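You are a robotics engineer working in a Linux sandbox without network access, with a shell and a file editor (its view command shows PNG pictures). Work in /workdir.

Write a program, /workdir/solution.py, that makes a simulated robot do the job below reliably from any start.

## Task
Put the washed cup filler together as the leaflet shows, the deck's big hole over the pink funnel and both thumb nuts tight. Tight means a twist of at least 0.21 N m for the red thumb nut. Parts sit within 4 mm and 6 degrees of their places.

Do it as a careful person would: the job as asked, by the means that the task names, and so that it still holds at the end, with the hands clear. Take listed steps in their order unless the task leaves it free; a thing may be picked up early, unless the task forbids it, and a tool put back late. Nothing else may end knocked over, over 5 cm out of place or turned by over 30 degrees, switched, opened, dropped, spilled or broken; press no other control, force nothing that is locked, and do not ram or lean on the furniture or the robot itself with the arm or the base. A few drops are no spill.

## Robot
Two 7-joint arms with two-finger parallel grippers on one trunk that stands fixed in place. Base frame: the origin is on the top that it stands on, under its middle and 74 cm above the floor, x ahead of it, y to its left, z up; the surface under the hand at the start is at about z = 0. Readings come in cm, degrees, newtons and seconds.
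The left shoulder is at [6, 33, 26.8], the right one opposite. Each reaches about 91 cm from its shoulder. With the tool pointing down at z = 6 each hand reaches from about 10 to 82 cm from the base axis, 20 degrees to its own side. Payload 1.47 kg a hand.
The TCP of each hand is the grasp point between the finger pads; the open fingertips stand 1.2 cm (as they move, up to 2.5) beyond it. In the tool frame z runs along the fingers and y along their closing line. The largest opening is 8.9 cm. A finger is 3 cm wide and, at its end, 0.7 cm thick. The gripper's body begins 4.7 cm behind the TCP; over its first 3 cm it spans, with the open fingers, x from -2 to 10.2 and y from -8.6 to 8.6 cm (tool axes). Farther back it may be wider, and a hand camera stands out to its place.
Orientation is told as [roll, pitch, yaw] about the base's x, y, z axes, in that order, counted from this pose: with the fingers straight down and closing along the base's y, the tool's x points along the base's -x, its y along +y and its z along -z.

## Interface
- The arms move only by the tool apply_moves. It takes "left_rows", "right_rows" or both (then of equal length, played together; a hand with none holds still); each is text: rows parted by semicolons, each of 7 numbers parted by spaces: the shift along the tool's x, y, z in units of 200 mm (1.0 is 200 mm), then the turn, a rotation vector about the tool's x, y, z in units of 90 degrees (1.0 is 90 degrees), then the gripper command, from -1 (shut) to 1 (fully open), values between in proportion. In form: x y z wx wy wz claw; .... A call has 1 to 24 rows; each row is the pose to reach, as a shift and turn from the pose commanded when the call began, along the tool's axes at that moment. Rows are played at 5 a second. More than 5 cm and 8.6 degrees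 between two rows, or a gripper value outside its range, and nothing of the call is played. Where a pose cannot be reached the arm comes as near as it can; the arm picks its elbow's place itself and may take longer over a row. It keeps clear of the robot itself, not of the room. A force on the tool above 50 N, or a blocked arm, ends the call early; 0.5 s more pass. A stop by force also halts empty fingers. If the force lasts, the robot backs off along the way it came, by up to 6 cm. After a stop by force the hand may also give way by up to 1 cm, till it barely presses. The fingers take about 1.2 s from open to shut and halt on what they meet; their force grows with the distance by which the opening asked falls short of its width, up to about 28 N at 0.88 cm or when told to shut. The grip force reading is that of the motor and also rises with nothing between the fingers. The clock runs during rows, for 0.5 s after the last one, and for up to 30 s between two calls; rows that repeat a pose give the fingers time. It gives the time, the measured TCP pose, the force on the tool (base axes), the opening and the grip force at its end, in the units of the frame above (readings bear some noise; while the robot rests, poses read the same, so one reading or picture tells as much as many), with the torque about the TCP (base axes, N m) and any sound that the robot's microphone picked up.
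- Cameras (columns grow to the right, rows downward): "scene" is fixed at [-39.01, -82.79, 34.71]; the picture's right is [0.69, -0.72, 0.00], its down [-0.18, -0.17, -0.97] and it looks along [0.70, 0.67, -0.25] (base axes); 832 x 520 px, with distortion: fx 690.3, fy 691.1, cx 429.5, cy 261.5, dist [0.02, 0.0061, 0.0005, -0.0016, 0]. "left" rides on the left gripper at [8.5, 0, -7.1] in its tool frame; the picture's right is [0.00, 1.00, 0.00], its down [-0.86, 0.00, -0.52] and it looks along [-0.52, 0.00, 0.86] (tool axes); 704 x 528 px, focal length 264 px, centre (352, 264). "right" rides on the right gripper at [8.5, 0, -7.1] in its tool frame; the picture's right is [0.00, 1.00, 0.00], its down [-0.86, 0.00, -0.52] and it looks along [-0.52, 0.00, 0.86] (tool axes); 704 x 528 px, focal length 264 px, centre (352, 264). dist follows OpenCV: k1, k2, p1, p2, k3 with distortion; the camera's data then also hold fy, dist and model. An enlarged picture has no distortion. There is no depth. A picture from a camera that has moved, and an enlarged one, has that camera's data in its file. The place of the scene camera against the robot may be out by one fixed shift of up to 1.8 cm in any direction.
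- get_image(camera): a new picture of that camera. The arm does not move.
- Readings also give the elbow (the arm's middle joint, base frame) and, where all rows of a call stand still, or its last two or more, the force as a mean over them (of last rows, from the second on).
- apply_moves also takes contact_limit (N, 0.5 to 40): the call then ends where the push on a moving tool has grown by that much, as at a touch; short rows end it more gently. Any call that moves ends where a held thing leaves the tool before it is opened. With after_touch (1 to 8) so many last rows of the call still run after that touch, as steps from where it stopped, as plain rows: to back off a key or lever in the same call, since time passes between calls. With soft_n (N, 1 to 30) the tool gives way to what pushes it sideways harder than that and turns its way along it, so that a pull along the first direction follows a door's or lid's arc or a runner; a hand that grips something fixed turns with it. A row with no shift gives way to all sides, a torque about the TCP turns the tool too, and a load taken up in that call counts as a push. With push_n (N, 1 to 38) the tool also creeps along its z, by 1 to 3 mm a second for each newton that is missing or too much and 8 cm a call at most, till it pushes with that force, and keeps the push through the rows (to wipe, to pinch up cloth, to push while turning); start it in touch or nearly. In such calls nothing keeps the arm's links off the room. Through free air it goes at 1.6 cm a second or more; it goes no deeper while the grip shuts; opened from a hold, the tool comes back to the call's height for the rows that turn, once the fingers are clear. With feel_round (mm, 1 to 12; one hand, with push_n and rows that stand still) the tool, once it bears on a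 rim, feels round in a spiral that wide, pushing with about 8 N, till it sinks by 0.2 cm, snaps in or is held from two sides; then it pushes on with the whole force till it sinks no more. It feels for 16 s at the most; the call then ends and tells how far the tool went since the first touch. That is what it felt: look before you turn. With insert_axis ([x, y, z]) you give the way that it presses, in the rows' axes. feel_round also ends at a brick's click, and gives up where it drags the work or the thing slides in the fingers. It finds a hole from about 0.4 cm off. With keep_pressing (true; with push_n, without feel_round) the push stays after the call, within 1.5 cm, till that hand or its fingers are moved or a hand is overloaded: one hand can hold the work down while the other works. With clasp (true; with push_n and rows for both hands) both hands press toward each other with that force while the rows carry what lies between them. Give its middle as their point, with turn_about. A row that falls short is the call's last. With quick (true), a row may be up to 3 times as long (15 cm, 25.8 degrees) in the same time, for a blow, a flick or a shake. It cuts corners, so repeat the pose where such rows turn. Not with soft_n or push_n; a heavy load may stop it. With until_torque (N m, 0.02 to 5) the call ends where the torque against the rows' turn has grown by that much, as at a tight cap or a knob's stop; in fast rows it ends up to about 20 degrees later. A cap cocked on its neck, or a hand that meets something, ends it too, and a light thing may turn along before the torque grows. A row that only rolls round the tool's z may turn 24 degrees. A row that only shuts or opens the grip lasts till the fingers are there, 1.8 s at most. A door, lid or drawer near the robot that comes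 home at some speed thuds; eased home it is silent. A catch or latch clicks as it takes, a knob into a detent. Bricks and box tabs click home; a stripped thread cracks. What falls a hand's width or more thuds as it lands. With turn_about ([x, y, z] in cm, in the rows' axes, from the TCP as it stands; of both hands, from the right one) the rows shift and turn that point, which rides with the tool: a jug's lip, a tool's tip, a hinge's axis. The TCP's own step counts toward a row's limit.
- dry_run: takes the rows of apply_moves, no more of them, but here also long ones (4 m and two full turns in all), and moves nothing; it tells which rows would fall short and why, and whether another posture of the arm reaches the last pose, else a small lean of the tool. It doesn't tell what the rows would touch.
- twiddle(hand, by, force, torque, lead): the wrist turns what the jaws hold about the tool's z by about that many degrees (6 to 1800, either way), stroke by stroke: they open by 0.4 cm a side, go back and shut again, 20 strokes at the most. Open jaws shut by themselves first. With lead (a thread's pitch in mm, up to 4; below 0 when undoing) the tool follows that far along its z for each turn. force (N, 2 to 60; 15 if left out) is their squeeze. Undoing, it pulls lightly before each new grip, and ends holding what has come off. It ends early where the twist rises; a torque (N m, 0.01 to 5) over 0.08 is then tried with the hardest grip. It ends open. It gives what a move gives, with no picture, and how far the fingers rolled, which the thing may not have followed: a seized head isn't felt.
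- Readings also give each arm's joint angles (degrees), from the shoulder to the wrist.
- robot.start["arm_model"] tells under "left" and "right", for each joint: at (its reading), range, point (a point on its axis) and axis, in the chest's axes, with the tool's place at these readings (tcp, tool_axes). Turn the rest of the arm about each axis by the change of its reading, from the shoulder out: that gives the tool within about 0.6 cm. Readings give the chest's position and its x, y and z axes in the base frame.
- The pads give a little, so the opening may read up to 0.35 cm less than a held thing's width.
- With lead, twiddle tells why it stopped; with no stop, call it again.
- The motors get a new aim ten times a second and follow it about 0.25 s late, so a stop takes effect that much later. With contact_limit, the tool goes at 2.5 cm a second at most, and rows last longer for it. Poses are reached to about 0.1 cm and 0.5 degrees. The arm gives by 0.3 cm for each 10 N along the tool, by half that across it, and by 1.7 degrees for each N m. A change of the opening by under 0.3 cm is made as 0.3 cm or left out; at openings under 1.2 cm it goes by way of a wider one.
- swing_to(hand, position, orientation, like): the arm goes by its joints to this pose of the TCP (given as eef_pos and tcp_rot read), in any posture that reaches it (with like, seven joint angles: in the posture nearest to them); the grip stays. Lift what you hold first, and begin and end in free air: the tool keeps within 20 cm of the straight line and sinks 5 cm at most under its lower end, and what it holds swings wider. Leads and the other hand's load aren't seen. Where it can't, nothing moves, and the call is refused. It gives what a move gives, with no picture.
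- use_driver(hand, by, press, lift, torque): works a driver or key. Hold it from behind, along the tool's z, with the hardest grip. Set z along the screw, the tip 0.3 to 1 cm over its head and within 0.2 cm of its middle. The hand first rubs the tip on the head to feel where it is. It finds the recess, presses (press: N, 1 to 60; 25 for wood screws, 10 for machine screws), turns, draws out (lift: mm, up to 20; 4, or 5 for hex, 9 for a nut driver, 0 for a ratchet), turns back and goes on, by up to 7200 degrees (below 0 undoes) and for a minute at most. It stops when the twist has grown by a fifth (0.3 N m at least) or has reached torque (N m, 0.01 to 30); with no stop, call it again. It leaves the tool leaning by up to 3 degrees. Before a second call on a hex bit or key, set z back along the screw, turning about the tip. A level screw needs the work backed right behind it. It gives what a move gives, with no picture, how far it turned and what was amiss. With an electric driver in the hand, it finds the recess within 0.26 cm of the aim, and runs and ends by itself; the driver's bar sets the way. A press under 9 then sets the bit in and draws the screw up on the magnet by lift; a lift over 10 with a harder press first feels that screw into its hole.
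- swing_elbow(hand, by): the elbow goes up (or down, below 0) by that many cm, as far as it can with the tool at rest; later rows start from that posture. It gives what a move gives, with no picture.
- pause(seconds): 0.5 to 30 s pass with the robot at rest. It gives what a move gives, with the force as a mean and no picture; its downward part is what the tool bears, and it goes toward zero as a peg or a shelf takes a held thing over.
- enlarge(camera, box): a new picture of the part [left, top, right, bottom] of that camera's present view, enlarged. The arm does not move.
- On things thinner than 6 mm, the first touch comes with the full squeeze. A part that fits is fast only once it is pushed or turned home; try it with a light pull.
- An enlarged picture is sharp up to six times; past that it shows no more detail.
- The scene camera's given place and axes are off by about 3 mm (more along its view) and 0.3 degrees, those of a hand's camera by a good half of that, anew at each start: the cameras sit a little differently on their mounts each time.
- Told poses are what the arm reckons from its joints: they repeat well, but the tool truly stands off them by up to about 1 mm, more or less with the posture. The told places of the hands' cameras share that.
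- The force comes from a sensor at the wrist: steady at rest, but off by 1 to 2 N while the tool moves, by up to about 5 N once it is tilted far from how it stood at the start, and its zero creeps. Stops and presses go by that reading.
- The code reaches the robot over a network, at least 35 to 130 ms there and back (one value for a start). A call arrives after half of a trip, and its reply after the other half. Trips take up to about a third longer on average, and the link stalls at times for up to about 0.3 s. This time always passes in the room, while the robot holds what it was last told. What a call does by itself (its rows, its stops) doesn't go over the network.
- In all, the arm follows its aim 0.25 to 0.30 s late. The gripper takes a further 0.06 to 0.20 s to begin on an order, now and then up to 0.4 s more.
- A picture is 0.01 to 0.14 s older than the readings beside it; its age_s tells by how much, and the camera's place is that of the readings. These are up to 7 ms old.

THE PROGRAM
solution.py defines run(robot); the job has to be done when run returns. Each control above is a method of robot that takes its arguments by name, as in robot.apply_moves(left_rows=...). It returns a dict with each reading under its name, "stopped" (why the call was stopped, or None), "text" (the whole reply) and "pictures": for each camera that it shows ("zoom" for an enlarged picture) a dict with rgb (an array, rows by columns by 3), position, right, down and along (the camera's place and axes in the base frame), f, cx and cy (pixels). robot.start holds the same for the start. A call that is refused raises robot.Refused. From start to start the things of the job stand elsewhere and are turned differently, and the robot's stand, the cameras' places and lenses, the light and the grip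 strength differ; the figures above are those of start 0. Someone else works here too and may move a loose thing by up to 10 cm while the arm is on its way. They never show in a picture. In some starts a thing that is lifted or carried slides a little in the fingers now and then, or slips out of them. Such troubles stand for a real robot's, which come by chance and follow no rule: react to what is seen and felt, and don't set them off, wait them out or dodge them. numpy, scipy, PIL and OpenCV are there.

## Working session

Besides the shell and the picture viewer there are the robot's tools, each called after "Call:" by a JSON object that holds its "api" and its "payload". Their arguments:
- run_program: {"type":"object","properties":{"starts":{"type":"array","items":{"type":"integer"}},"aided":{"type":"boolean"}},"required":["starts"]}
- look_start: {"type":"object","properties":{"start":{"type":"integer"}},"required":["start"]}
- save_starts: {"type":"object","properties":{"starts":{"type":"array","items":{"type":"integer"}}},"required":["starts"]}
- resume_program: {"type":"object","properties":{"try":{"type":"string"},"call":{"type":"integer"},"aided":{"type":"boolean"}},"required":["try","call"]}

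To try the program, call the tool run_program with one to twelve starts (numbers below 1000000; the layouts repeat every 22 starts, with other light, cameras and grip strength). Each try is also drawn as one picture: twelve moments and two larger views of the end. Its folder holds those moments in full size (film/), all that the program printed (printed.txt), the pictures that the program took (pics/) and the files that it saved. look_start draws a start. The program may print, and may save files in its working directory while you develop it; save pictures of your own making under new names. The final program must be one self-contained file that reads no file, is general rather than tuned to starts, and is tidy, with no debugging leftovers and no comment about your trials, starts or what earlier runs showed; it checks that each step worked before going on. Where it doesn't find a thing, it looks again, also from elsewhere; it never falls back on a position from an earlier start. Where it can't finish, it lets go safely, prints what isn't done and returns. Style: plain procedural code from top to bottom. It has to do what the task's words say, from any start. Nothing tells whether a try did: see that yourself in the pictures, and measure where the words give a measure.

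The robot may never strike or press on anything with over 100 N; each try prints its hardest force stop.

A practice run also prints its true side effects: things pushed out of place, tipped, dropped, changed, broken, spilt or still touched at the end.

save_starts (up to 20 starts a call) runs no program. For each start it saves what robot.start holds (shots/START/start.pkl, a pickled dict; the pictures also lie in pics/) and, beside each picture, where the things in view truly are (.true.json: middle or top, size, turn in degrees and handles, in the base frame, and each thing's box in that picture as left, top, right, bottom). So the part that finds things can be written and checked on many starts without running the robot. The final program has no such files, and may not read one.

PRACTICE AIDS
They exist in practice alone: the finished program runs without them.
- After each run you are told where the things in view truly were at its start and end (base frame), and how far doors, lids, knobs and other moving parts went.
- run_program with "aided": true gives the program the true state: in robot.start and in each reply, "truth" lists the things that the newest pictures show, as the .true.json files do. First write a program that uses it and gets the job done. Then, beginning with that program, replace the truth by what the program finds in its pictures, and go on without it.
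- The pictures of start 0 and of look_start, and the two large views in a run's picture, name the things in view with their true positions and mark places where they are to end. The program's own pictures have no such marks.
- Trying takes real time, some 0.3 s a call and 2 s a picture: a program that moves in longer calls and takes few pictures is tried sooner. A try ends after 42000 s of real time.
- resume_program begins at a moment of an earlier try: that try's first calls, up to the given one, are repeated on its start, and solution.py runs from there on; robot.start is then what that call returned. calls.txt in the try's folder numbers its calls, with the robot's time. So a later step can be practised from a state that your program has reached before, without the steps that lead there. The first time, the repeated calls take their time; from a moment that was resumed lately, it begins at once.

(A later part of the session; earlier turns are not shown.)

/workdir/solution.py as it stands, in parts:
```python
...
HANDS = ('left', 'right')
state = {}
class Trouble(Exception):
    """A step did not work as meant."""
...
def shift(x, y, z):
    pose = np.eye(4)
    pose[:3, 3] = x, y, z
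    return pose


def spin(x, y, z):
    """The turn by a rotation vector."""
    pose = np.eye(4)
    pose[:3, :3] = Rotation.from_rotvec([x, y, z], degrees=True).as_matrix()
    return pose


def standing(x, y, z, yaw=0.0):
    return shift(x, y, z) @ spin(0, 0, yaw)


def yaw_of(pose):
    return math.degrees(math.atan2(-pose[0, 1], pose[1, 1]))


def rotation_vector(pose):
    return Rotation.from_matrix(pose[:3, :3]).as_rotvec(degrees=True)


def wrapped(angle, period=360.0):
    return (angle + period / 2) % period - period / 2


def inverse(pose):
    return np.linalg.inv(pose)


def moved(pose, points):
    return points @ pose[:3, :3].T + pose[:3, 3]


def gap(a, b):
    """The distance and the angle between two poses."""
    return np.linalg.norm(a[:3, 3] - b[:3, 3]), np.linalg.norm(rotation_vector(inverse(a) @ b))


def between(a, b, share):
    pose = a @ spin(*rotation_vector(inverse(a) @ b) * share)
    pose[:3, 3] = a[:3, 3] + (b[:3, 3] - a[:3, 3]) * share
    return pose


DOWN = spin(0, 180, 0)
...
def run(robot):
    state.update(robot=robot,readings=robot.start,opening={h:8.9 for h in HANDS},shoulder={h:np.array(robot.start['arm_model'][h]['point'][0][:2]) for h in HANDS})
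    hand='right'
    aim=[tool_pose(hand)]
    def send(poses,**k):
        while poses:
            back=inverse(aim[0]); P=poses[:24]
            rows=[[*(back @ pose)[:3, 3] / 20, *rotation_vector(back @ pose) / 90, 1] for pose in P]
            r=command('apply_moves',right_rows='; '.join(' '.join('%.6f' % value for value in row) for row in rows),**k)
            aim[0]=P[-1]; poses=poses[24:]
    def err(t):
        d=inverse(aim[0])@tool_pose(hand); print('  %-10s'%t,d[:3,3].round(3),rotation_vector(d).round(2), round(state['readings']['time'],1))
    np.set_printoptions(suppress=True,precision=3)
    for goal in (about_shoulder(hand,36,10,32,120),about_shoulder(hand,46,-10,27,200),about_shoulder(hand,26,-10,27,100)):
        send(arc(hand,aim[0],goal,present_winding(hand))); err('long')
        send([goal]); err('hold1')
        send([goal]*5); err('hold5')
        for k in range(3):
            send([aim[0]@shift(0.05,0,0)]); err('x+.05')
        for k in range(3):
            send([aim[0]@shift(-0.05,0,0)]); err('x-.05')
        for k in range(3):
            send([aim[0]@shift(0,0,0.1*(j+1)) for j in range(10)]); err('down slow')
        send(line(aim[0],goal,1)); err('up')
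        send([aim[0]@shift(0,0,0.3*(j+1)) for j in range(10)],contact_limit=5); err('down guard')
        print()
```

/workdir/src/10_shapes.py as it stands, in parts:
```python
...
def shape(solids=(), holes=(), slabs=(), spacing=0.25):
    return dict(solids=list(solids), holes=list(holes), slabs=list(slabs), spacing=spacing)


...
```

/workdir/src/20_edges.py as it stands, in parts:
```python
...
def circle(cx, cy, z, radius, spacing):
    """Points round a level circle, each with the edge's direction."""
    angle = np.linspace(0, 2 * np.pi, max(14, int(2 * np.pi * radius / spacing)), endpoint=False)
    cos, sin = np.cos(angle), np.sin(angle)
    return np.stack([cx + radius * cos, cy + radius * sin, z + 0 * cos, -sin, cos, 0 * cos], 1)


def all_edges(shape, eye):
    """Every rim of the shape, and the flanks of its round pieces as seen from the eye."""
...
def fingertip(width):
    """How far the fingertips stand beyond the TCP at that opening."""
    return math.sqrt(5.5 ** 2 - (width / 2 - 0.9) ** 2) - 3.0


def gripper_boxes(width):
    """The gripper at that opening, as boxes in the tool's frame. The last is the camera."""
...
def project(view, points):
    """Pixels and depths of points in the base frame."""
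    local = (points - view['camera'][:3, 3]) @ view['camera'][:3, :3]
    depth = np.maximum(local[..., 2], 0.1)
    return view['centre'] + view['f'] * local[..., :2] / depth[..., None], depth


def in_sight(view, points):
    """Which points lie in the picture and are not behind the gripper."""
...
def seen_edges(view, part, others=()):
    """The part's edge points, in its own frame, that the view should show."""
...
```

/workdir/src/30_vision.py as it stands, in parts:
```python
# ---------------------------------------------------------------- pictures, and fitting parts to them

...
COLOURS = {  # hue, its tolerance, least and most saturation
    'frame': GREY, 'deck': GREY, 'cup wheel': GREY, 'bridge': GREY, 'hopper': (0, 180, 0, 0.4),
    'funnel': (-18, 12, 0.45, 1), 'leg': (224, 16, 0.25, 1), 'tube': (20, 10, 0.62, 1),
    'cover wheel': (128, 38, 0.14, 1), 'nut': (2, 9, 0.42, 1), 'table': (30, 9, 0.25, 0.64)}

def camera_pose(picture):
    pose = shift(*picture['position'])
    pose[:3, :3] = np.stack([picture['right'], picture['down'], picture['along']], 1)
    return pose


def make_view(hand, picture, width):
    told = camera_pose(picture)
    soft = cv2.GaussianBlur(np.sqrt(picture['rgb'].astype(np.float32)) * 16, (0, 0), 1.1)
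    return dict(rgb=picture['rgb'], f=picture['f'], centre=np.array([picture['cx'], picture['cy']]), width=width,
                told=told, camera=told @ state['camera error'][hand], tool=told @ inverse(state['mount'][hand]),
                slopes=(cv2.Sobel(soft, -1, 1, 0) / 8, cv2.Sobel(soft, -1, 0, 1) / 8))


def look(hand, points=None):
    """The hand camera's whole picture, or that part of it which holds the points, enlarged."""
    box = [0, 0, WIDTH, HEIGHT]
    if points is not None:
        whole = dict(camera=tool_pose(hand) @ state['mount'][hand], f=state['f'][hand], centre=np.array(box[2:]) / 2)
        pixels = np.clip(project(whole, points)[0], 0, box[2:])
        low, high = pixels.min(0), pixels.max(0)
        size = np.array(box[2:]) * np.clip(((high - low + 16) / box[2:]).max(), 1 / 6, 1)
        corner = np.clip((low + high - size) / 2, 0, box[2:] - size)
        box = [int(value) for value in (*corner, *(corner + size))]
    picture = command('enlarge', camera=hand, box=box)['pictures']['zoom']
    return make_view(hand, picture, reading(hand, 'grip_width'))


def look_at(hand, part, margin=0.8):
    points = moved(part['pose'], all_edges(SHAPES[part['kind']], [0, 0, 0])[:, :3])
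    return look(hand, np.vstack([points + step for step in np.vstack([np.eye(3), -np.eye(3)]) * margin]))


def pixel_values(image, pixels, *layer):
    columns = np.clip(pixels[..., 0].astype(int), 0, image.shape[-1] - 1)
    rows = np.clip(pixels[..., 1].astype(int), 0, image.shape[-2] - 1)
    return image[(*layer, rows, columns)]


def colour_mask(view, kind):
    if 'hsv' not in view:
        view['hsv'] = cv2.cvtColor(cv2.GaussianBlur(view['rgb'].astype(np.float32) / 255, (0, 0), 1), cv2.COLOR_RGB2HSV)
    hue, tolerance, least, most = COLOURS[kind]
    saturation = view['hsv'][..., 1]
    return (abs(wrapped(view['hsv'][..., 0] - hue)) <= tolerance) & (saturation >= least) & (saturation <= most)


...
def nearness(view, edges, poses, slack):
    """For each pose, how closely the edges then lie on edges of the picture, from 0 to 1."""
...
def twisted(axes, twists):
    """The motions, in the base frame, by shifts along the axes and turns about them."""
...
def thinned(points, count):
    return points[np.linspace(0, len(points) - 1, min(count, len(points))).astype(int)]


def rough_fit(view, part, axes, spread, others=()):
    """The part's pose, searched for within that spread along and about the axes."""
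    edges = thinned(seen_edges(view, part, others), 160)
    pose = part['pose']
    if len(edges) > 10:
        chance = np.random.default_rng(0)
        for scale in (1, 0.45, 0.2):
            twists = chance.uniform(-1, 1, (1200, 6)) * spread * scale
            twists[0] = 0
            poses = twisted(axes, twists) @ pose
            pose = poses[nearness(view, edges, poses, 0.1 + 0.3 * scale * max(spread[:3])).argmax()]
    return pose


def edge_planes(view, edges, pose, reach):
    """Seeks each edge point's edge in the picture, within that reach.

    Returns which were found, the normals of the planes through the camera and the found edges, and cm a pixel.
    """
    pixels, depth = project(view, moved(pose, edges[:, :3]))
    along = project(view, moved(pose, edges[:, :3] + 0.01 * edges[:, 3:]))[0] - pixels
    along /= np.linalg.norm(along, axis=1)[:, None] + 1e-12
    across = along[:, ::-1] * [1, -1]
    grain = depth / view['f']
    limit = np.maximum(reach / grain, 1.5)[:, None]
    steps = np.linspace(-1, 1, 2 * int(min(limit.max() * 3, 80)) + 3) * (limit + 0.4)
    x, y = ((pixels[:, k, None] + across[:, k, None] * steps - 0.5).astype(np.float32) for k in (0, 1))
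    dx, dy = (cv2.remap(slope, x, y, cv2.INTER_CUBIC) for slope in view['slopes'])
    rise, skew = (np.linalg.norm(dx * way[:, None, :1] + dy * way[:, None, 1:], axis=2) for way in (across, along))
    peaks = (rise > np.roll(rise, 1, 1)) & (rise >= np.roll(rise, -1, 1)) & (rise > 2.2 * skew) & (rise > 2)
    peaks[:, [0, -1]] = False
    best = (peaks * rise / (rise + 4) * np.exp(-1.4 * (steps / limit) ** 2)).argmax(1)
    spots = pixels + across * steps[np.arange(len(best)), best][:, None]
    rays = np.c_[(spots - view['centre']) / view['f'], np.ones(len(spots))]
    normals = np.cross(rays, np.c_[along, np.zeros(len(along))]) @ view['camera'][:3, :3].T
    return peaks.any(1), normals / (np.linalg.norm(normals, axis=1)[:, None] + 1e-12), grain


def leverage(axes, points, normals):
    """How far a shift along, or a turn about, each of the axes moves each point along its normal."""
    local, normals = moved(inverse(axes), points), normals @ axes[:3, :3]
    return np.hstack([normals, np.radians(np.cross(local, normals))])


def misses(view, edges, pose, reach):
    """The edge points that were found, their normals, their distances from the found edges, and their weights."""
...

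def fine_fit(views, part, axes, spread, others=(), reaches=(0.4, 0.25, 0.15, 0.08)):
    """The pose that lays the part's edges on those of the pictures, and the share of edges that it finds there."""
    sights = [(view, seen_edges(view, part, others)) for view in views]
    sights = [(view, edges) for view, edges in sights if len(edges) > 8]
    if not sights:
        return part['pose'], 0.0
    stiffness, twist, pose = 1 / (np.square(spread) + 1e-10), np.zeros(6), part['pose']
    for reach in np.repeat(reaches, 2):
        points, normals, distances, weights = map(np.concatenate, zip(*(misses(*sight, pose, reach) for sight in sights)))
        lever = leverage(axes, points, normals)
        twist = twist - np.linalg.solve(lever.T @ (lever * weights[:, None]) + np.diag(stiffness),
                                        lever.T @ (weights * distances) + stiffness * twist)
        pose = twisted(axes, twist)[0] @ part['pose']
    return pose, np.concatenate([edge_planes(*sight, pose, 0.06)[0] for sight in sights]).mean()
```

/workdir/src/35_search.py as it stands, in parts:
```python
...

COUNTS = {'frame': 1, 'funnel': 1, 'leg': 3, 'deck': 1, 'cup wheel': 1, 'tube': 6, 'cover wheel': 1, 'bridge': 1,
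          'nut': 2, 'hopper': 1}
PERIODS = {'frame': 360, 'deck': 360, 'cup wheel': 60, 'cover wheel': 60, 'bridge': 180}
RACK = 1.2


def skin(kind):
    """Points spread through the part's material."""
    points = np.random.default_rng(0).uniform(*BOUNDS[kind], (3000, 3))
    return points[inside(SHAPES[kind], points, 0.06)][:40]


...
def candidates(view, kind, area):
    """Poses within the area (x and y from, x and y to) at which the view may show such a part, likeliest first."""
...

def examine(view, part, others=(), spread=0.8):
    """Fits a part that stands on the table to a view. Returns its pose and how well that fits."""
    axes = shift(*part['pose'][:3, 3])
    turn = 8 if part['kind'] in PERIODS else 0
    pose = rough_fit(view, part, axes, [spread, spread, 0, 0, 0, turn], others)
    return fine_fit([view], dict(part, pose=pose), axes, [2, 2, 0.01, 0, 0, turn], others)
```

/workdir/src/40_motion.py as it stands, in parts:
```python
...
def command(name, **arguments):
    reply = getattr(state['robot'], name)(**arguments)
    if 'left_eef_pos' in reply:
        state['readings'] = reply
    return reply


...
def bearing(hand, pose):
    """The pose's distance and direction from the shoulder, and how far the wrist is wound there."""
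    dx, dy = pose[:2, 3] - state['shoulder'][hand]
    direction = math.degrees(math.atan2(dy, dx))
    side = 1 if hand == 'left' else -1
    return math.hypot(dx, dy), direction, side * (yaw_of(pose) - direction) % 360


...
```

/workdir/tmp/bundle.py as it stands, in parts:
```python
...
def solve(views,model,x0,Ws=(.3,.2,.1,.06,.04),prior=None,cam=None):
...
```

View /workdir/tmp/m1.png

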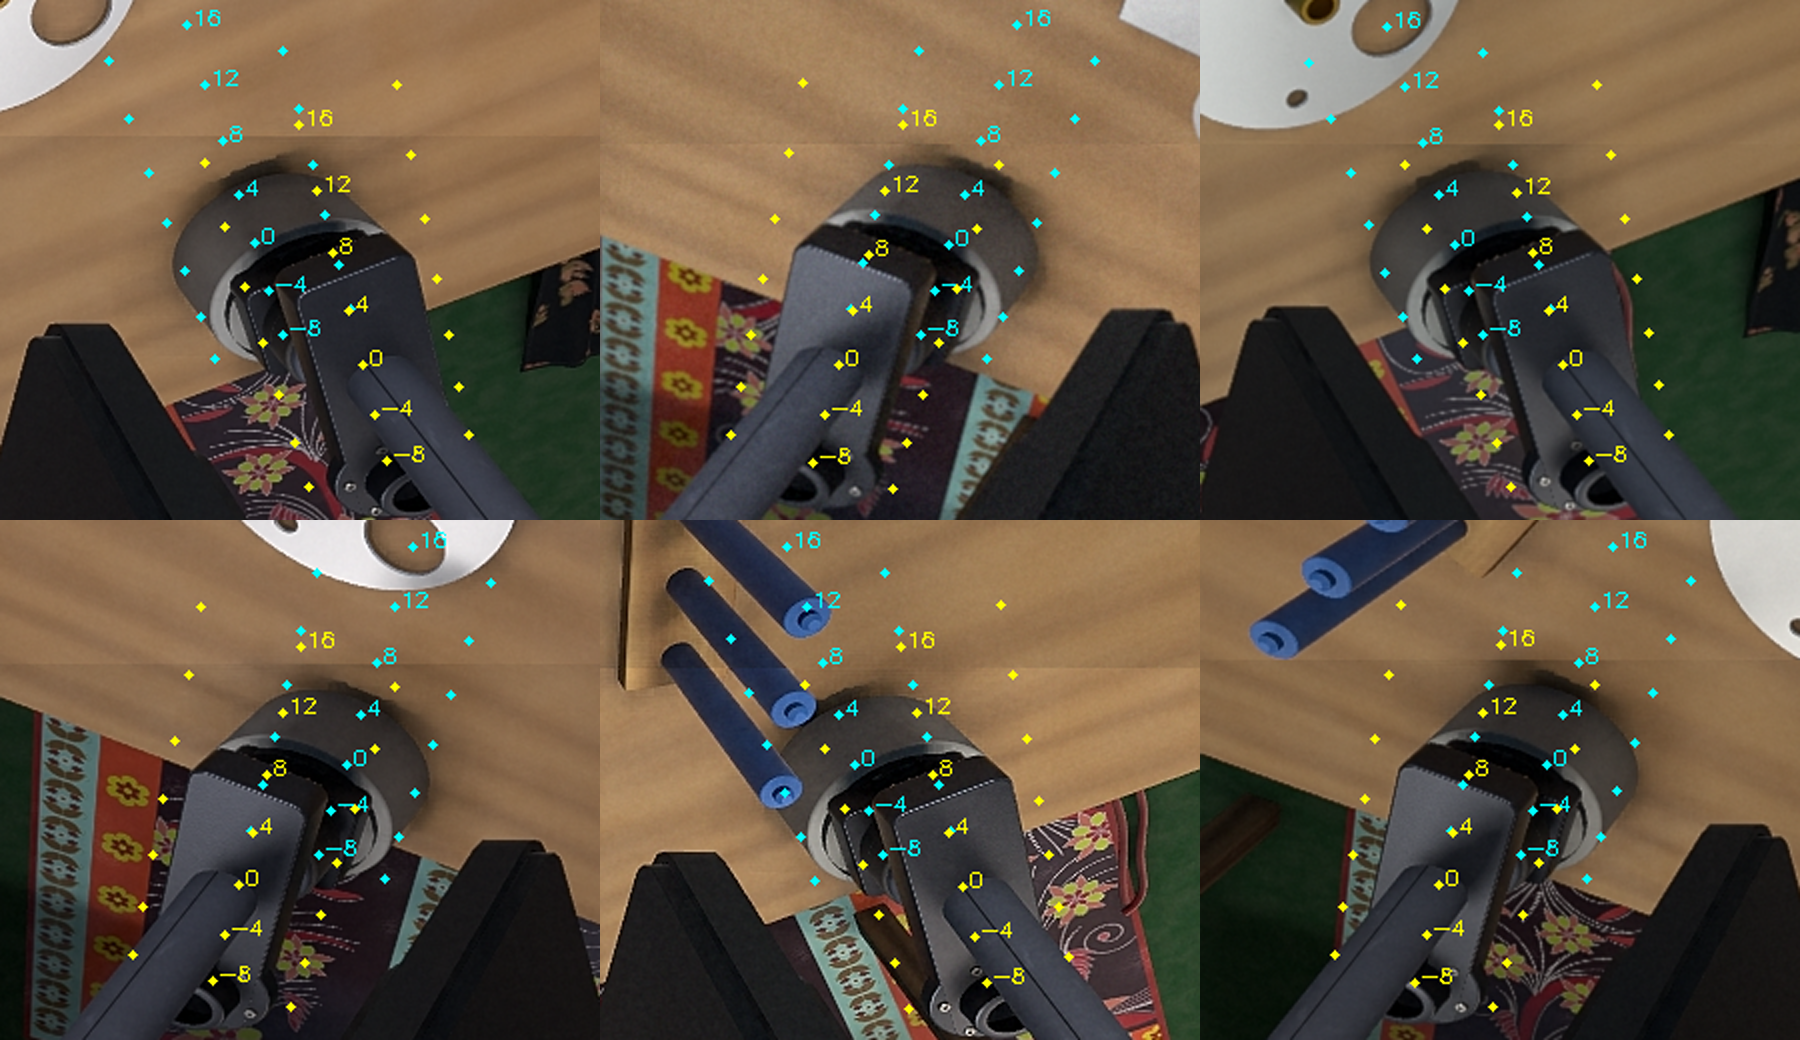

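```bash
cd /workdir && cat > src/25_motion.py <<'E'
# ---------------------------------------------------------------- moving the arms

SIDE = {'left': 1, 'right': -1}
SAFE_HEIGHT = 22.0
FULL_OPENING = 8.89


def command(name, **arguments):
    reply = getattr(state['robot'], name)(**arguments)
    if 'left_eef_pos' in reply:
        state['readings'] = reply
    return reply


def reading(hand, name):
    return state['readings'][hand + '_' + name]


def tool_pose(hand):
    pose = shift(*reading(hand, 'eef_pos'))
    pose[:3, :3] = Rotation.from_euler('xyz', reading(hand, 'tcp_rot'), degrees=True).as_matrix()
    return pose @ DOWN


def bearing(hand, pose):
    """The pose's distance and direction from the shoulder, and how far the wrist is wound there."""
    dx, dy = pose[:2, 3] - state['shoulder'][hand]
    direction = math.degrees(math.atan2(dy, dx))
    return math.hypot(dx, dy), direction, SIDE[hand] * (yaw_of(pose) - direction) % 360


def present_winding(hand):
    by_joint = reading(hand, 'joint angles')[6] + 180
    return by_joint + wrapped(bearing(hand, state['aim'][hand])[2] - by_joint)


def about_shoulder(hand, distance, direction, height, winding):
    """The upright tool pose with that bearing."""
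    return standing(*state['shoulder'][hand], height, direction) @ standing(distance, 0, 0, SIDE[hand] * winding) @ DOWN


def line(start, end, step=4.0):
    distance, angle = gap(start, end)
    count = max(1, math.ceil(distance / step), math.ceil(angle / 7.5))
    return [between(start, end, (k + 1) / count) for k in range(count)]


def arc(hand, start, end, winding):
    """The way round the shoulder from start to end, which never winds the wrist past its stops."""
    first = np.array([*bearing(hand, start)[:2], start[2, 3], winding])
    distance, direction, end_winding = bearing(hand, end)
    last = np.array([distance, direction, end[2, 3], end_winding])
    leans = [inverse(about_shoulder(hand, *place)) @ pose for place, pose in ((first, start), (last, end))]
    count = 1
    while True:
        shares = np.arange(count + 1) / count
        poses = [about_shoulder(hand, *(first + (last - first) * s)) @ between(*leans, s) for s in shares]
        excess = (np.array([gap(a, b) for a, b in zip(poses, poses[1:])]) / [4.0, 7.8]).max()
        if excess <= 1:
            return poses[1:]
        count = math.ceil(count * excess)


def drawn_back(pose, height):
    """The tool pose, drawn back along the fingers until it is at least that high."""
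    return pose @ shift(0, 0, min(0, (height - pose[2, 3]) / pose[2, 2]))


def route(hand, start, end, winding, height):
    """The three stretches from start to end: up to the height, across and down."""
    up, over = drawn_back(start, height), drawn_back(end, height)
    winding += wrapped(bearing(hand, up)[2] - winding)
    return [line(start, up), arc(hand, up, over, winding), line(over, end)]


def rows_for(hand, poses):
    back = inverse(state['aim'][hand])
    claw = np.clip(2 * state['opening'][hand] / FULL_OPENING - 1, -1, 1)
    rows = [[*(back @ pose)[:3, 3] / 20, *rotation_vector(back @ pose) / 90, claw] for pose in poses]
    return {hand + '_rows': '; '.join(' '.join('%.6f' % value for value in row) for row in rows)}


def play(hand, poses, **options):
    """Passes through the poses. Returns why the robot stopped early, if it did."""
    for first in range(0, len(poses), 24):
        some = poses[first:first + 24]
        stopped = command('apply_moves', **rows_for(hand, some), **options)['stopped']
        state['aim'][hand] = tool_pose(hand) if stopped else some[-1]
        if stopped:
            note('   stopped:', stopped, reading(hand, 'force'))  #D
            return stopped
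    return None


def reckon(hand):
    """In free air, draws the reckoned aim toward the measured pose."""
    distance, angle = gap(state['aim'][hand], tool_pose(hand))
    if distance > 0.2 or angle > 0.6: note('   reckon', round(distance, 2), round(angle, 2))  #D
    state['aim'][hand] = between(state['aim'][hand], tool_pose(hand), 1 if distance > 0.2 or angle > 0.6 else 0.35)
    return distance < 1.0 and angle < 4.0


def follow(hand, poses):
    """Passes through poses in free air."""
    stopped = play(hand, poses)
    if stopped or not reckon(hand):
        raise Trouble('the %s arm did not get where it was sent (%s)' % (hand, stopped or 'out of reach'))


def move(hand, goal, step=4.0):
    follow(hand, line(state['aim'][hand], goal, step))


def travel(hand, goal, height=SAFE_HEIGHT + 2.5):
    follow(hand, sum(route(hand, state['aim'][hand], goal, present_winding(hand), height), []))


def feel(hand, goal, step, limit):
    """Moves straight toward the goal until something is touched. Returns why it stopped early, if it did."""
    return play(hand, line(state['aim'][hand], goal, step), contact_limit=limit)


def in_reach(hand, goals):
    """Whether the arm can travel to each of the goals in turn; each comes with the height for the way there."""
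    poses, winding = [state['aim'][hand]], present_winding(hand)
    for goal, height in goals:
        up, across, down = route(hand, poses[-1], goal, winding, height)
        poses += [up[-1], *across[::-1][::len(across) // 5 + 1][::-1], down[-1]]
        winding = bearing(hand, across[-1])[2]
    try:
        text = command('dry_run', **rows_for(hand, poses[1:]))['text']
    except state['robot'].Refused as refusal:
        note('   dry run refused', refusal)  #D
        return False
    if 'every row is in reach' not in text: note('   dry run:', text[:200])  #D
    return 'every row is in reach' in text


def set_opening(hand, width):
    state['opening'][hand] = width
    return play(hand, [state['aim'][hand]])


def park(hand):
    if not state['parked'][hand]:
        travel(hand, about_shoulder(hand, 30, SIDE[hand] * 45, 38, np.clip(present_winding(hand), 60, 300)), 30)
        state['parked'][hand] = True


def clear_way_for(hand):
    park(HANDS[1 - HANDS.index(hand)])
    state['parked'][hand] = False


E
rm src/40_motion.py
python3 - <<'E'
s=open('/workdir/src/30_vision.py').read()
a=s.index('def rough_fit'); b=s.index('def edge_planes'); c=s.index('def fine_fit')
rough='''def group_edges(view, parts, others):
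    """The edges, in the base frame, that the view should show of the parts."""
    edges = []
    for part in parts:
        own = seen_edges(view, part, [thing for thing in [*parts, *others] if thing is not part])
        edges.append(np.hstack([moved(part['pose'], own[:, :3]), own[:, 3:] @ part['pose'][:3, :3].T]))
    return np.vstack(edges)


def displaced(motion, parts):
    return [dict(part, pose=motion @ part['pose']) for part in parts]


def rough_fit(view, parts, axes, spread, others=()):
    """The motion of the parts, within that spread along and about the axes, that suits the view best."""
    edges = thinned(group_edges(view, parts, others), 160)
    motion = np.eye(4)
    if len(edges) > 10:
        chance = np.random.default_rng(0)
        for scale in (1, 0.45, 0.2):
            twists = chance.uniform(-1, 1, (1200, 6)) * spread * scale
            twists[0] = 0
            motions = twisted(axes, twists) @ motion
            motion = motions[nearness(view, edges, motions, 0.1 + 0.3 * scale * max(spread[:3])).argmax()]
    return motion


'''
fine='''def fine_fit(views, parts, axes, spread, others=(), reaches=(0.4, 0.25, 0.15, 0.08)):
    """The motion that lays the parts' edges on those of the pictures, and the share of edges then found."""
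    sights = [(view, thinned(group_edges(view, parts, others), 700)) for view in views]
    sights = [(view, edges) for view, edges in sights if len(edges) > 10]
    motion = np.eye(4)
    if not sights:
        return motion, 0.0
    stiffness, twist = 1 / (np.square(spread) + 1e-10), np.zeros(6)
    for reach in np.repeat(reaches, 2):
        found = [misses(view, edges, motion, reach) for view, edges in sights]
        points, normals, distances, weights = map(np.concatenate, zip(*found))
        lever = leverage(axes, points, normals)
        twist = twist - np.linalg.solve(lever.T @ (lever * weights[:, None]) + np.diag(stiffness),
                                        lever.T @ (weights * distances) + stiffness * twist)
        motion = twisted(axes, twist)[0]
    return motion, np.concatenate([edge_planes(view, edges, motion, 0.06)[0] for view, edges in sights]).mean()


def fit(views, parts, axes, spread, others=()):
    """A rough fit in the first view, then a fine one in all."""
    rough = rough_fit(views[0], parts, axes, spread, others)
    fine, score = fine_fit(views, displaced(rough, parts), axes, spread, others)
    show(views, displaced(fine @ rough, parts), others, score)  #D
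    return fine @ rough, score


'''
open('/workdir/src/30_vision.py','w').write(s[:a]+rough+s[b:c]+fine)
s=open('/workdir/src/35_search.py').read()
s=s[:s.index('def examine')]+'''def other_parts(*these):
    return [part for part in state['parts'] if not any(part is this for this in these)]


def examine(hand, part, others, spread=0.8):
    """Looks closely at a part that stands on the table. Returns it as found, and how well that fits."""
    turn = 8 if part['kind'] in PERIODS else 0
    motion, score = fit([look_at(hand, part, spread)], [part], shift(*part['pose'][:3, 3]),
                        [spread, spread, 0.02, 0, 0, turn], others)
    return dict(part, pose=motion @ part['pose']), score


def overlap(a, b):
    middles = [moved(part['pose'], BOUNDS[part['kind']].mean(0)) for part in (a, b)]
    return math.dist(middles[0][:2], middles[1][:2]) < max(BOUNDS[part['kind']][1, 1] for part in (a, b))


def missing(kind):
    return COUNTS[kind] - sum(part['kind'] == kind for part in state['parts'])


def search(hand, view, kinds, area):
    """Adds to the known parts those of these kinds that are missing and that the view shows within the area."""
    for kind in kinds:
        for likelihood, pose in candidates(view, kind, area) if missing(kind) else []:
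            part = dict(kind=kind, pose=pose, seated=False)
            if missing(kind) and not any(overlap(part, known) for known in state['parts']):
                part, score = examine(hand, part, state['parts'])
                note('  ', kind, np.round(part['pose'][:2, 3], 1), 'likely %.2f fit %.2f' % (likelihood, score))  #D
                if score > GOOD_FIT and not any(overlap(part, known) for known in state['parts']):
                    state['parts'].append(part)


def note_bare_table(view):
    cells = TABLE_CELLS.reshape(-1, 3)
    bare = in_sight(view, cells) & pixel_values(colour_mask(view, 'table'), project(view, cells)[0])
    state['bare'] |= bare.reshape(state['bare'].shape)


def survey():
    """Looks over the table from one place after another until all parts are known."""
    for count, (hand, distance, direction, winding) in enumerate(LOOKOUTS):
        if count >= 2 and not any(map(missing, COUNTS)):
            break
        clear_way_for(hand)
        state['opening'][hand] = FULL_OPENING
        travel(hand, about_shoulder(hand, distance, SIDE[hand] * direction, 42, winding), 30)
        view = look(hand)
        note_bare_table(view)
        search(hand, view, COUNTS, WORK_AREA)
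    for part in state['parts']:
        size = BOUNDS[part['kind']]
        middle = moved(part['pose'], size.mean(0))
        state['bare'] |= np.linalg.norm(TABLE_CELLS[..., :2] - middle[:2], axis=2) < size[1, 0] + 2 + size[1, 2] / 3


def the(kind):
    return next(part for part in state['parts'] if part['kind'] == kind)


def assembly():
    return [part for part in state['parts'] if part['seated']]


def calibrate(hand):
    """Finds how the hand's camera really sits, from views of the frame taken from several sides."""
    frame, views = the('frame'), []
    middle = frame['pose'] @ shift(2, 0, 29)
    for winding in (50, 120, 190):
        distance, direction, _ = bearing(hand, about_shoulder(hand, *bearing(hand, middle)[:2], 29, winding) @ shift(6, 0, 0))
        travel(hand, about_shoulder(hand, np.clip(distance, 22, 60), direction, 29, winding))
        views.append(look_at(hand, frame, 1.0))
        if len(views) == 1:
            frame['pose'] = rough_fit(views[0], [frame], frame['pose'], [0.8, 0.8, 0, 0, 0, 2], other_parts(frame)) @ frame['pose']
    sights = [(view, seen_edges(view, frame, other_parts(frame))) for view in views]
    stiffness, unknown = 1 / np.square([0.3, 0.3, 0.3, 0.4, 0.4, 0.4, 2, 2, 1e-4, 1e-4, 1e-4, 4]), np.zeros(12)
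    for reach in np.repeat((0.7, 0.45, 0.3, 0.15, 0.08), 3):
        error, pose = twisted(np.eye(4), unknown[:6])[0], frame['pose'] @ twisted(np.eye(4), unknown[6:])[0]
        normal, right = np.diag(stiffness), stiffness * unknown
        for view, edges in sights:
            view['camera'] = view['told'] @ error
            points, normals, distances, weights = misses(view, edges, pose, reach)
            lever = np.hstack([-leverage(view['camera'], points, normals), leverage(pose, points, normals)])
            normal, right = normal + lever.T @ (lever * weights[:, None]), right + lever.T @ (weights * distances)
        unknown = unknown - np.linalg.solve(normal, right)
    score = min(edge_planes(view, edges, pose, 0.06)[0].mean() for view, edges in sights if len(edges))
    note('calibrated', hand, np.round(unknown[:6], 2), np.round(pose[:2, 3], 2), round(yaw_of(pose), 2), 'score %.2f' % score)  #D
    show(views, [dict(frame, pose=pose)], other_parts(frame), score)  #D
    state['camera error'][hand] = error
    motion = pose @ inverse(frame['pose'])
    for part in assembly():
        part['pose'] = motion @ part['pose']
    state['calibrated'][hand] = True


'''
s=s.replace("RACK = 1.2\n","""RACK = 1.2
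GOOD_FIT = 0.6
WORK_AREA = (0, -90, 72, 50)
TABLE_CELLS = np.mgrid[-10:90, -100:70, 0:1].transpose(1, 2, 3, 0)[:, :, 0].astype(float)
LOOKOUTS = [  # hand, distance from the shoulder, direction outward, winding of the wrist
    ('right', 40, 0, 170), ('left', 40, -25, 170), ('left', 28, -30, 45), ('right', 28, 0, 45),
    ('right', 36, 45, 120), ('right', 42, -35, 100), ('left', 36, 10, 120), ('left', 44, -50, 240)]
""")
s=s.replace("""COUNTS = {'frame': 1, 'funnel': 1, 'leg': 3, 'deck': 1, 'cup wheel': 1, 'tube': 6, 'cover wheel': 1, 'bridge': 1,
          'nut': 2, 'hopper': 1}""","""COUNTS = {'frame': 1, 'cup wheel': 1, 'cover wheel': 1, 'deck': 1, 'funnel': 1, 'leg': 3, 'tube': 6, 'nut': 2,
          'hopper': 1, 'bridge': 1}""")
s=s.replace("part = dict(kind=kind, pose=pose, seated=False)","part = dict(kind=kind, pose=pose, seated=kind == 'frame')")
open('/workdir/src/35_search.py','w').write(s)
E
cat > src/50_plan.py <<'E'
# ---------------------------------------------------------------- choosing how to hold a part

GRIPS = {  # width, opening on the way there, height of the fingertips on the part, distance from its axis
    'funnel': (5.4, 7.2, 3.5, 0), 'leg': (1.8, 3.4, 9.2, 0), 'deck': (1.94, 4.0, 0.85, 0),
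    'cup wheel': (3.0, 4.8, 1.02, 0), 'tube': (4.3, 5.8, 1.2, 0), 'cover wheel': (2.8, 4.6, 1.02, 0),
    'bridge': (5.6, 7.4, 0.2, 0), 'nut': (2.8, 4.4, 0.25, 0), 'hopper': (0.4, 2.4, 8.45, 5.15)}
LOOSENING = 0.7
DROPS = {'tube': 0.5}
HOVER = 7.0


def grasp_pose(kind, yaw, lean):
    """The tool's pose in the part's frame."""
    width, _, height, outward = GRIPS[kind]
    pads = standing(0, 0, height + 0.5 + 1.4 * abs(math.sin(math.radians(lean))), yaw) @ shift(0, outward, 0)
    return pads @ spin(0, lean, 0) @ DOWN @ shift(0, 0, 0.5 - fingertip(width))


def obstacle_points(part):
    """Points on all other parts and on the robot's own feet."""
    points = [moved(thing['pose'], OUTLINES[thing['kind']]) for thing in other_parts(part)]
    for x, y in state['shoulder'].values():
        points += [circle(x, y, z, radius, 1.5)[:, :3] for z, radius in ((1.5, 7), (8, 5), (14, 5), (20, 5))]
    return np.vstack(points + [circle(0, 0, 10.5, 7.5, 1.5)[:, :3]])


OUTLINES = {kind: thinned(all_edges(SHAPES[kind], [0, 0, 0])[:, :3], 600 if kind == 'frame' else 150) for kind in SHAPES}


def pose_cost(hand, pose, width, obstacles):
    """How awkward it is to bring the gripper, at that opening, down to the pose."""
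    distance, _, winding = bearing(hand, pose)
    leaning_in = -np.dot(pose[:2, 2], pose[:2, 3] - state['shoulder'][hand]) / distance
    reach = distance + 24 * leaning_in
    if not (25 < winding < 335 and 16.5 < reach < 71):
        return np.inf
    boxes = gripper_boxes(width)
    local = moved(inverse(pose), obstacles)
    local = local[(abs(local[:, :2]) < 14).all(1) & (local[:, 2] < 7)][:, None]
    outside = np.maximum(0, np.maximum(boxes[:, 0] * [1, 1, 100] - [0, 0, 500] - local, local - boxes[:, 1]))
    corners = moved(pose, np.vstack([boxes[4:, 1], boxes[4:, 1] * [1, -1, 1]]))
    clearance = min(np.linalg.norm(outside, axis=2).min(initial=9), corners[:, 2].min() - 1)
    cells = np.clip(np.rint(corners[:, :2] - TABLE_CELLS[0, 0, :2]).astype(int), 0, np.array(state['bare'].shape) - 1)
    unknown = ~state['bare'][tuple(cells.T)] & (corners[:, 2] < 20)
    return (30 * (clearance < 0.05) + 4 * max(0, 1.5 - clearance) ** 2 + 0.3 * max(0, 3.5 - clearance)
            + 0.3 * unknown.sum() + (max(0, abs(winding - 180) - 110) / 35) ** 2
            + (max(0, reach - 52) / 10) ** 2 + (max(0, 23 - reach) / 3) ** 2)


def carrying_height(kind, grasp):
    return SAFE_HEIGHT + grasp[2, 3]


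def grasp_options(part, seat, leans):
    """Hand, grasp and turned seat of each way to take the part to its seat, handiest first."""
    kind = part['kind']
    width, opening, _, _ = GRIPS[kind]
    obstacles, options = obstacle_points(part), []
    yaws = np.arange(0, 360, 180 if kind == 'bridge' else 10)
    for hand in HANDS:
        for lean in leans:
            grasps = [grasp_pose(kind, yaw, lean) for yaw in yaws]
            taking = [pose_cost(hand, part['pose'] @ grasp, opening, obstacles) for grasp in grasps]
            if min(taking) < np.inf:
                ends = [shift(0, 0, DROPS.get(kind, 0)) @ seat @ grasp for grasp in grasps]
                putting = np.array([pose_cost(hand, end, width + LOOSENING, obstacles) for end in ends])
                windings = np.array([bearing(hand, end)[2] for end in ends])
                for yaw, grasp, cost in zip(yaws, grasps, taking):
                    winding = bearing(hand, part['pose'] @ grasp)[2]
                    costs = (cost + putting + abs(lean) / 10 + 0.5 * state['parked'][hand]
                             + (abs(winding - present_winding(hand)) + 2 * abs(windings - winding)) / 400)
                    costs[(yaws - yaw) % PERIODS.get(kind, 10) != 0] = np.inf
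                    options.append((costs.min(), hand, grasp, seat @ spin(0, 0, yaws[costs.argmin()] - yaw)))
    return sorted([option for option in options if option[0] < 30], key=lambda option: option[0])


def choose_grasp(part, seat):
    options = grasp_options(part, seat, [0])
    if not options or options[0][0] > 4:
        options = grasp_options(part, seat, [0, -10, 10, -18, 18, -26, 26])
    for cost, hand, grasp, turned_seat in options[:40]:
        clear_way_for(hand)
        if not state['calibrated'][hand]:
            calibrate(hand)
        height = carrying_height(part['kind'], grasp)
        if in_reach(hand, [(part['pose'] @ grasp, SAFE_HEIGHT + 2.5), (turned_seat @ grasp, height)]):
            note('grasp', hand, 'cost %.1f' % cost, 'lean %.0f' % rotation_vector(inverse(DOWN) @ spin(0, 0, -yaw_of(grasp)) @ grasp)[1], 'pick', np.round(bearing(hand, part['pose'] @ grasp)), 'put', np.round(bearing(hand, turned_seat @ grasp)), 'yaw', round(yaw_of(turned_seat @ grasp)))  #D
            return hand, grasp, turned_seat
    raise Trouble('no way was found to take the %s to its place' % part['kind'])


E
cat > src/60_job.py <<'E'
# ---------------------------------------------------------------- taking a part and putting it in its place

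STEPS = [  # the part, the part that its place is measured from, its place there, and the height at which it engages
    ('funnel', 'frame', standing(*RING, 7.0), 2.4),
    *[('leg', 'frame', standing(*pin, 1.0), 1.8) for pin in PINS],
    ('deck', 'frame', standing(0, 0, 12.45), 7.25),
    ('cup wheel', 'frame', standing(0, 0, 13.05), 6.65),
    *[('tube', 'cup wheel', standing(*cup, 0.05), 0.75) for cup in CUPS],
    ('cover wheel', 'cup wheel', standing(0, 0, 2.2), 4.45),
    ('bridge', 'frame', standing(5.2, 0, 17.5), 2.2),
    *[('nut', 'frame', standing(*rod, 18.5), 1.2) for rod in RODS],
    ('hopper', 'bridge', standing(0, 0, -1.2), 2.2)]


def forget(part):
    state['parts'] = other_parts(part)


def take(part, hand, grasp):
    """Takes the part up. Returns its pose in the tool's frame."""
    kind = part['kind']
    width, opening, _, _ = GRIPS[kind]
    state['opening'][hand] = opening
    travel(hand, part['pose'] @ grasp @ shift(0, 0, -HOVER))
    found, score = examine(hand, part, other_parts(part), 1.0)
    note('   before grasp', np.round(found['pose'][:3, 3], 2), 'moved', np.round(gap(found['pose'], part['pose']), 2), 'fit %.2f' % score)  #D
    if score < GOOD_FIT:
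        forget(part)
        x, y = part['pose'][:2, 3]
        search(hand, look(hand), [kind], (x - 15, y - 15, x + 15, y + 15))
        raise Trouble('the %s was no longer where it had been seen' % kind)
    part['pose'] = found['pose']
    goal = part['pose'] @ grasp
    move(hand, goal @ shift(0, 0, -4.5))
    if feel(hand, goal, 0.5, 6):
        move(hand, goal @ shift(0, 0, -HOVER))
        raise Trouble('the hand touched something on its way to the %s' % kind)
    set_opening(hand, 0)
    note('   width', reading(hand, 'grip_width'), reading(hand, 'grip_force'), reading(hand, 'force'))  #D
    if abs(reading(hand, 'grip_width') - width) > 0.5:
        set_opening(hand, opening)
        move(hand, goal @ shift(0, 0, -HOVER))
        raise Trouble('the fingers missed the %s' % kind)
    move(hand, shift(0, 0, 3) @ goal, 0.6)
    note('   lifted', reading(hand, 'grip_width'), reading(hand, 'force'))  #D
    return inverse(grasp)


def pose_in_hand(hand, part, held, views):
    """Measures how the part lies in the fingers."""
    tool = views[0]['tool']
    part['pose'] = tool @ held
    pads = tool @ shift(0, 0, fingertip(views[0]['width']) - 0.7)
    turn = 6 if part['kind'] in PERIODS else 1
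    motion, score = fit(views, [part], pads, [0.6, 0.15, 0.6, 1, 6, turn], other_parts(part))
    d = inverse(pads) @ motion @ pads; note('   in hand', np.round(d[:3, 3], 2), np.round(rotation_vector(d), 1), 'fit %.2f' % score)  #D
    if score < GOOD_FIT:
        raise Trouble('the %s is not in the fingers as it was taken' % part['kind'])
    part['pose'] = motion @ part['pose']
    return inverse(tool) @ part['pose']


def locate_assembly(hand, loose):
    """Measures anew where the frame stands, with all that is on it."""
    frame = the('frame')
    view = look_at(hand, frame, 1.0)
    motion, score = fit([view], assembly(), frame['pose'], [0.6, 0.6, 0.02, 0, 0, 2], loose)
    note('   assembly', np.round((motion @ frame['pose'])[:3, 3], 2), round(yaw_of(motion @ frame['pose']), 2), 'fit %.2f' % score)  #D
    for part in assembly():
        part['pose'] = motion @ part['pose']
    return view


def put(part, hand, held, base, place, entry):
    kind = part['kind']
    width = GRIPS[kind][0]
    height = carrying_height(kind, inverse(held))
    over = base['pose'] @ place @ inverse(held)
    over[2, 3] = height
    wide = BOUNDS[kind][1, 1] > 5
    if wide:
        sides = [shift(0, 0, 2) @ over @ shift(0, side * 17, 0) for side in (-1, 1)]
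        travel(hand, min(sides, key=lambda pose: abs(bearing(hand, pose)[0] - 40) + 100 * (abs(bearing(hand, pose)[2] - 180) > 160)), height)
    else:
        travel(hand, over, height)
    part['pose'] = tool_pose(hand) @ held
    held = pose_in_hand(hand, part, held, [look_at(hand, part)])
    locate_assembly(hand, [part])
    seat = base['pose'] @ place
    if wide:
        move(hand, shift(0, 0, SAFE_HEIGHT - seat[2, 3]) @ seat @ inverse(held))
    move(hand, shift(0, 0, entry + 1.0) @ seat @ inverse(held), 2)
    part['pose'] = tool_pose(hand) @ held
    view = look_at(hand, part, 0.8 if wide else 2.0)
    held = pose_in_hand(hand, part, held, [view])
    if not wide:
        motion, score = fine_fit([view], assembly(), seat, [0.1, 0.1, 0.02, 0, 0, 0], [part], (0.2, 0.12, 0.08))
        note('   local', np.round(motion[:3, 3], 2), 'fit %.2f' % score)  #D
        show([view], displaced(motion, assembly()), [part], score)  #D
        seat = motion @ seat
    goal = seat @ inverse(held)
    move(hand, shift(0, 0, entry + 0.5) @ goal, 0.5)
    feel(hand, shift(0, 0, DROPS.get(kind, -0.2)) @ goal, 0.2, 6)
    left = (inverse(seat) @ tool_pose(hand) @ held)[:3, 3]
    note('   inserted, left', np.round(left, 2), reading(hand, 'force'), reading(hand, 'wrist_torque'))  #D
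    if kind == 'nut':
        for _ in range(3):
            reply = command('twiddle', hand=hand, by=1800, force=15, torque=0.3, lead=1.0)
            note(reply['text'][:600].replace('\n', ' | '))  #D
            note([k for k in reply if not k.startswith(('left', 'right'))], reply['stopped'], tool_pose(hand)[:3, 3])  #D
            state['aim'][hand] = tool_pose(hand)
            if reply['stopped']: break
    set_opening(hand, width + LOOSENING)
    note('   released', reading(hand, 'force'))  #D
    move(hand, state['aim'][hand] @ shift(0, 0, -3), 1)
    move(hand, drawn_back(state['aim'][hand] @ shift(0, 0, -4), SAFE_HEIGHT + 2.5))
    part['pose'] = seat
    motion, score = fit([look_at(hand, part)], [part], seat, [0.4, 0.4, 0.6, 3, 3, 5 if kind in PERIODS else 0], other_parts(part))
    d = inverse(seat) @ motion @ seat; note('   check', np.round(d[:3, 3], 2), np.round(rotation_vector(d), 1), 'fit %.2f' % score)  #D
    part['pose'] = seat @ standing(d[0, 3], d[1, 3], 0, yaw_of(d))
    part['seated'] = True


def do_step(kind, base_kind, place, entry):
    for attempt in range(3):
        try:
            if missing(kind):
                survey()
            part = next(part for part in state['parts'] if part['kind'] == kind and not part['seated'])
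            base = the(base_kind)
            note('==', kind, round(state['readings']['time']))  #D
            hand, grasp, seat = choose_grasp(part, base['pose'] @ place)
            turned_place = place @ spin(0, 0, round((yaw_of(seat) - yaw_of(base['pose'] @ place)) / 10) * 10)
            held = take(part, hand, grasp)
        except Trouble as trouble:
            note('TROUBLE', trouble)  #D
            continue
        put(part, hand, held, base, turned_place, entry)
        return
    raise Trouble('gave up')


def begin(robot):
    start = robot.start
    state.update({'robot': robot, 'readings': start, 'parts': [], 'bare': np.zeros(TABLE_CELLS.shape[:2], bool)})
    for name in ('aim', 'opening', 'shoulder', 'mount', 'f', 'camera error', 'calibrated', 'parked'):
        state[name] = {}
    for hand in HANDS:
        state['aim'][hand] = tool_pose(hand)
        state['opening'][hand] = FULL_OPENING
        state['shoulder'][hand] = np.array(start['arm_model'][hand]['point'][0][:2])
        state['mount'][hand] = inverse(tool_pose(hand)) @ camera_pose(start['pictures'][hand])
        state['f'][hand] = start['pictures'][hand]['f']
        state['camera error'][hand] = np.eye(4)
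        state['calibrated'][hand] = state['parked'][hand] = False


def run(robot):
    begin(robot)
    try:
        survey()
        for step in STEPS[:LAST]:
            do_step(*step)
    except Trouble as trouble:
        print('Not done:', trouble)
E
cat > tmp/dev.py <<'E'


# ---- development only
import time as _time
LAST = 99
_log = open('log.txt', 'w')
_shown = [0]
def note(*words):
    print(*words, file=_log, flush=True)
def show(views, parts, others, score):
    for view in views:
        im = np.ascontiguousarray(view['rgb'][..., ::-1])
        e = group_edges(view, parts, others)
        if len(e) > 10:
            ok = edge_planes(view, e, np.eye(4), 0.06)[0]
            for u, k in zip(project(view, e[:, :3])[0] - .5, ok):
                cv2.circle(im, (int(u[0] * 8), int(u[1] * 8)), 8, (0, 255, 255) if k else (255, 0, 255), -1, cv2.LINE_AA, 3)
        cv2.putText(im, '%d %s %.2f' % (_shown[0], parts[0]['kind'], score), (5, 20), 0, .7, (255, 255, 0), 2)
        cv2.imwrite('v%03d.jpg' % _shown[0], im)
        _log.write('[v%d]' % _shown[0]); _shown[0] += 1
np.set_printoptions(suppress=True, linewidth=200)
E
cat > build.sh <<'E'
#!/bin/sh
# dev build: ./build.sh ; final: ./build.sh final
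cd /workdir
if [ "$1" = final ]; then cat src/*.py | grep -v '#D$' > solution.py; else cat src/*.py tmp/dev.py > solution.py; [ -n "$1" ] && echo "$1" >> solution.py; fi
python3 -m py_compile solution.py && wc -l solution.py
E
chmod +x build.sh; ./build.sh "LAST=6"
```

```text
1048 solution.py
```

Call:
{"api": "run_program", "payload": {"starts": [0]}}

```text
start 0: the program ran to its end; ended at 211 s after 156 calls; force stops 0; side effects: none; picture: runs/013_start0/film.png
truly, at the start (base frame, cm): filler frame middle [29.4, -13.0, 9.9], turned -90.0 degrees; filler funnel middle [49.1, 25.9, 2.6], turned -72.0 degrees; filler leg middle [18.1, 25.9, 7.2], turned -107.0 degrees; filler leg middle [22.3, 24.6, 7.2], turned -107.0 degrees; filler leg middle [26.5, 23.3, 7.2], turned -107.0 degrees; filler deck middle [24.3, 8.5, 1.3], turned -50.0 degrees; cup wheel middle [43.0, 9.0, 1.1], turned -78.0 degrees; portion tube middle [17.3, -31.9, 1.4], turned -117.0 degrees; portion tube middle [20.1, -41.8, 1.4], turned -96.0 degrees; portion tube middle [24.5, -27.5, 1.4], turned -82.0 degrees; portion tube middle [25.7, -35.3, 1.4], turned -95.0 degrees; portion tube middle [27.7, -41.8, 1.4], turned -90.0 degrees; cover wheel middle [41.0, -32.6, 1.0], turned -65.0 degrees; hopper bridge middle [24.1, -51.3, 0.5], turned -72.0 degrees; filler hopper middle [44.1, -49.6, 4.9], turned -94.0 degrees; red thumb nut middle [38.3, 21.7, 0.8], turned 92.0 degrees
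truly, at the end (base frame, cm): filler frame middle [29.4, -13.0, 9.9], turned -90.0 degrees; filler funnel middle [22.6, -13.0, 9.6], turned -132.0 degrees; filler leg middle [28.1, 3.8, 6.6], turned -128.0 degrees; filler leg middle [34.0, -12.9, 7.0], turned -138.0 degrees; filler leg middle [24.7, -7.6, 7.0], turned -120.0 degrees; filler deck middle [24.3, 8.5, 1.3], turned -50.0 degrees; cup wheel middle [43.0, 9.0, 1.1], turned -78.0 degrees; portion tube middle [12.8, -24.7, 1.4], turned -109.0 degrees; portion tube middle [17.3, -31.9, 1.4], turned -117.0 degrees; portion tube middle [20.1, -41.8, 1.4], turned -96.0 degrees; portion tube middle [24.5, -27.5, 1.4], turned -82.0 degrees; portion tube middle [25.7, -35.3, 1.4], turned -95.0 degrees; portion tube middle [27.7, -41.8, 1.4], turned -90.0 degrees; cover wheel middle [41.0, -32.6, 1.0], turned -65.0 degrees; hopper bridge middle [24.1, -51.3, 0.5], turned -72.0 degrees; filler hopper middle [44.1, -49.6, 4.9], turned -94.0 degrees
Not done: the right arm did not get where it was sent (stopped in row 14 (right hand): the held thing left the tool; the commanded pose is now the measured one)
```

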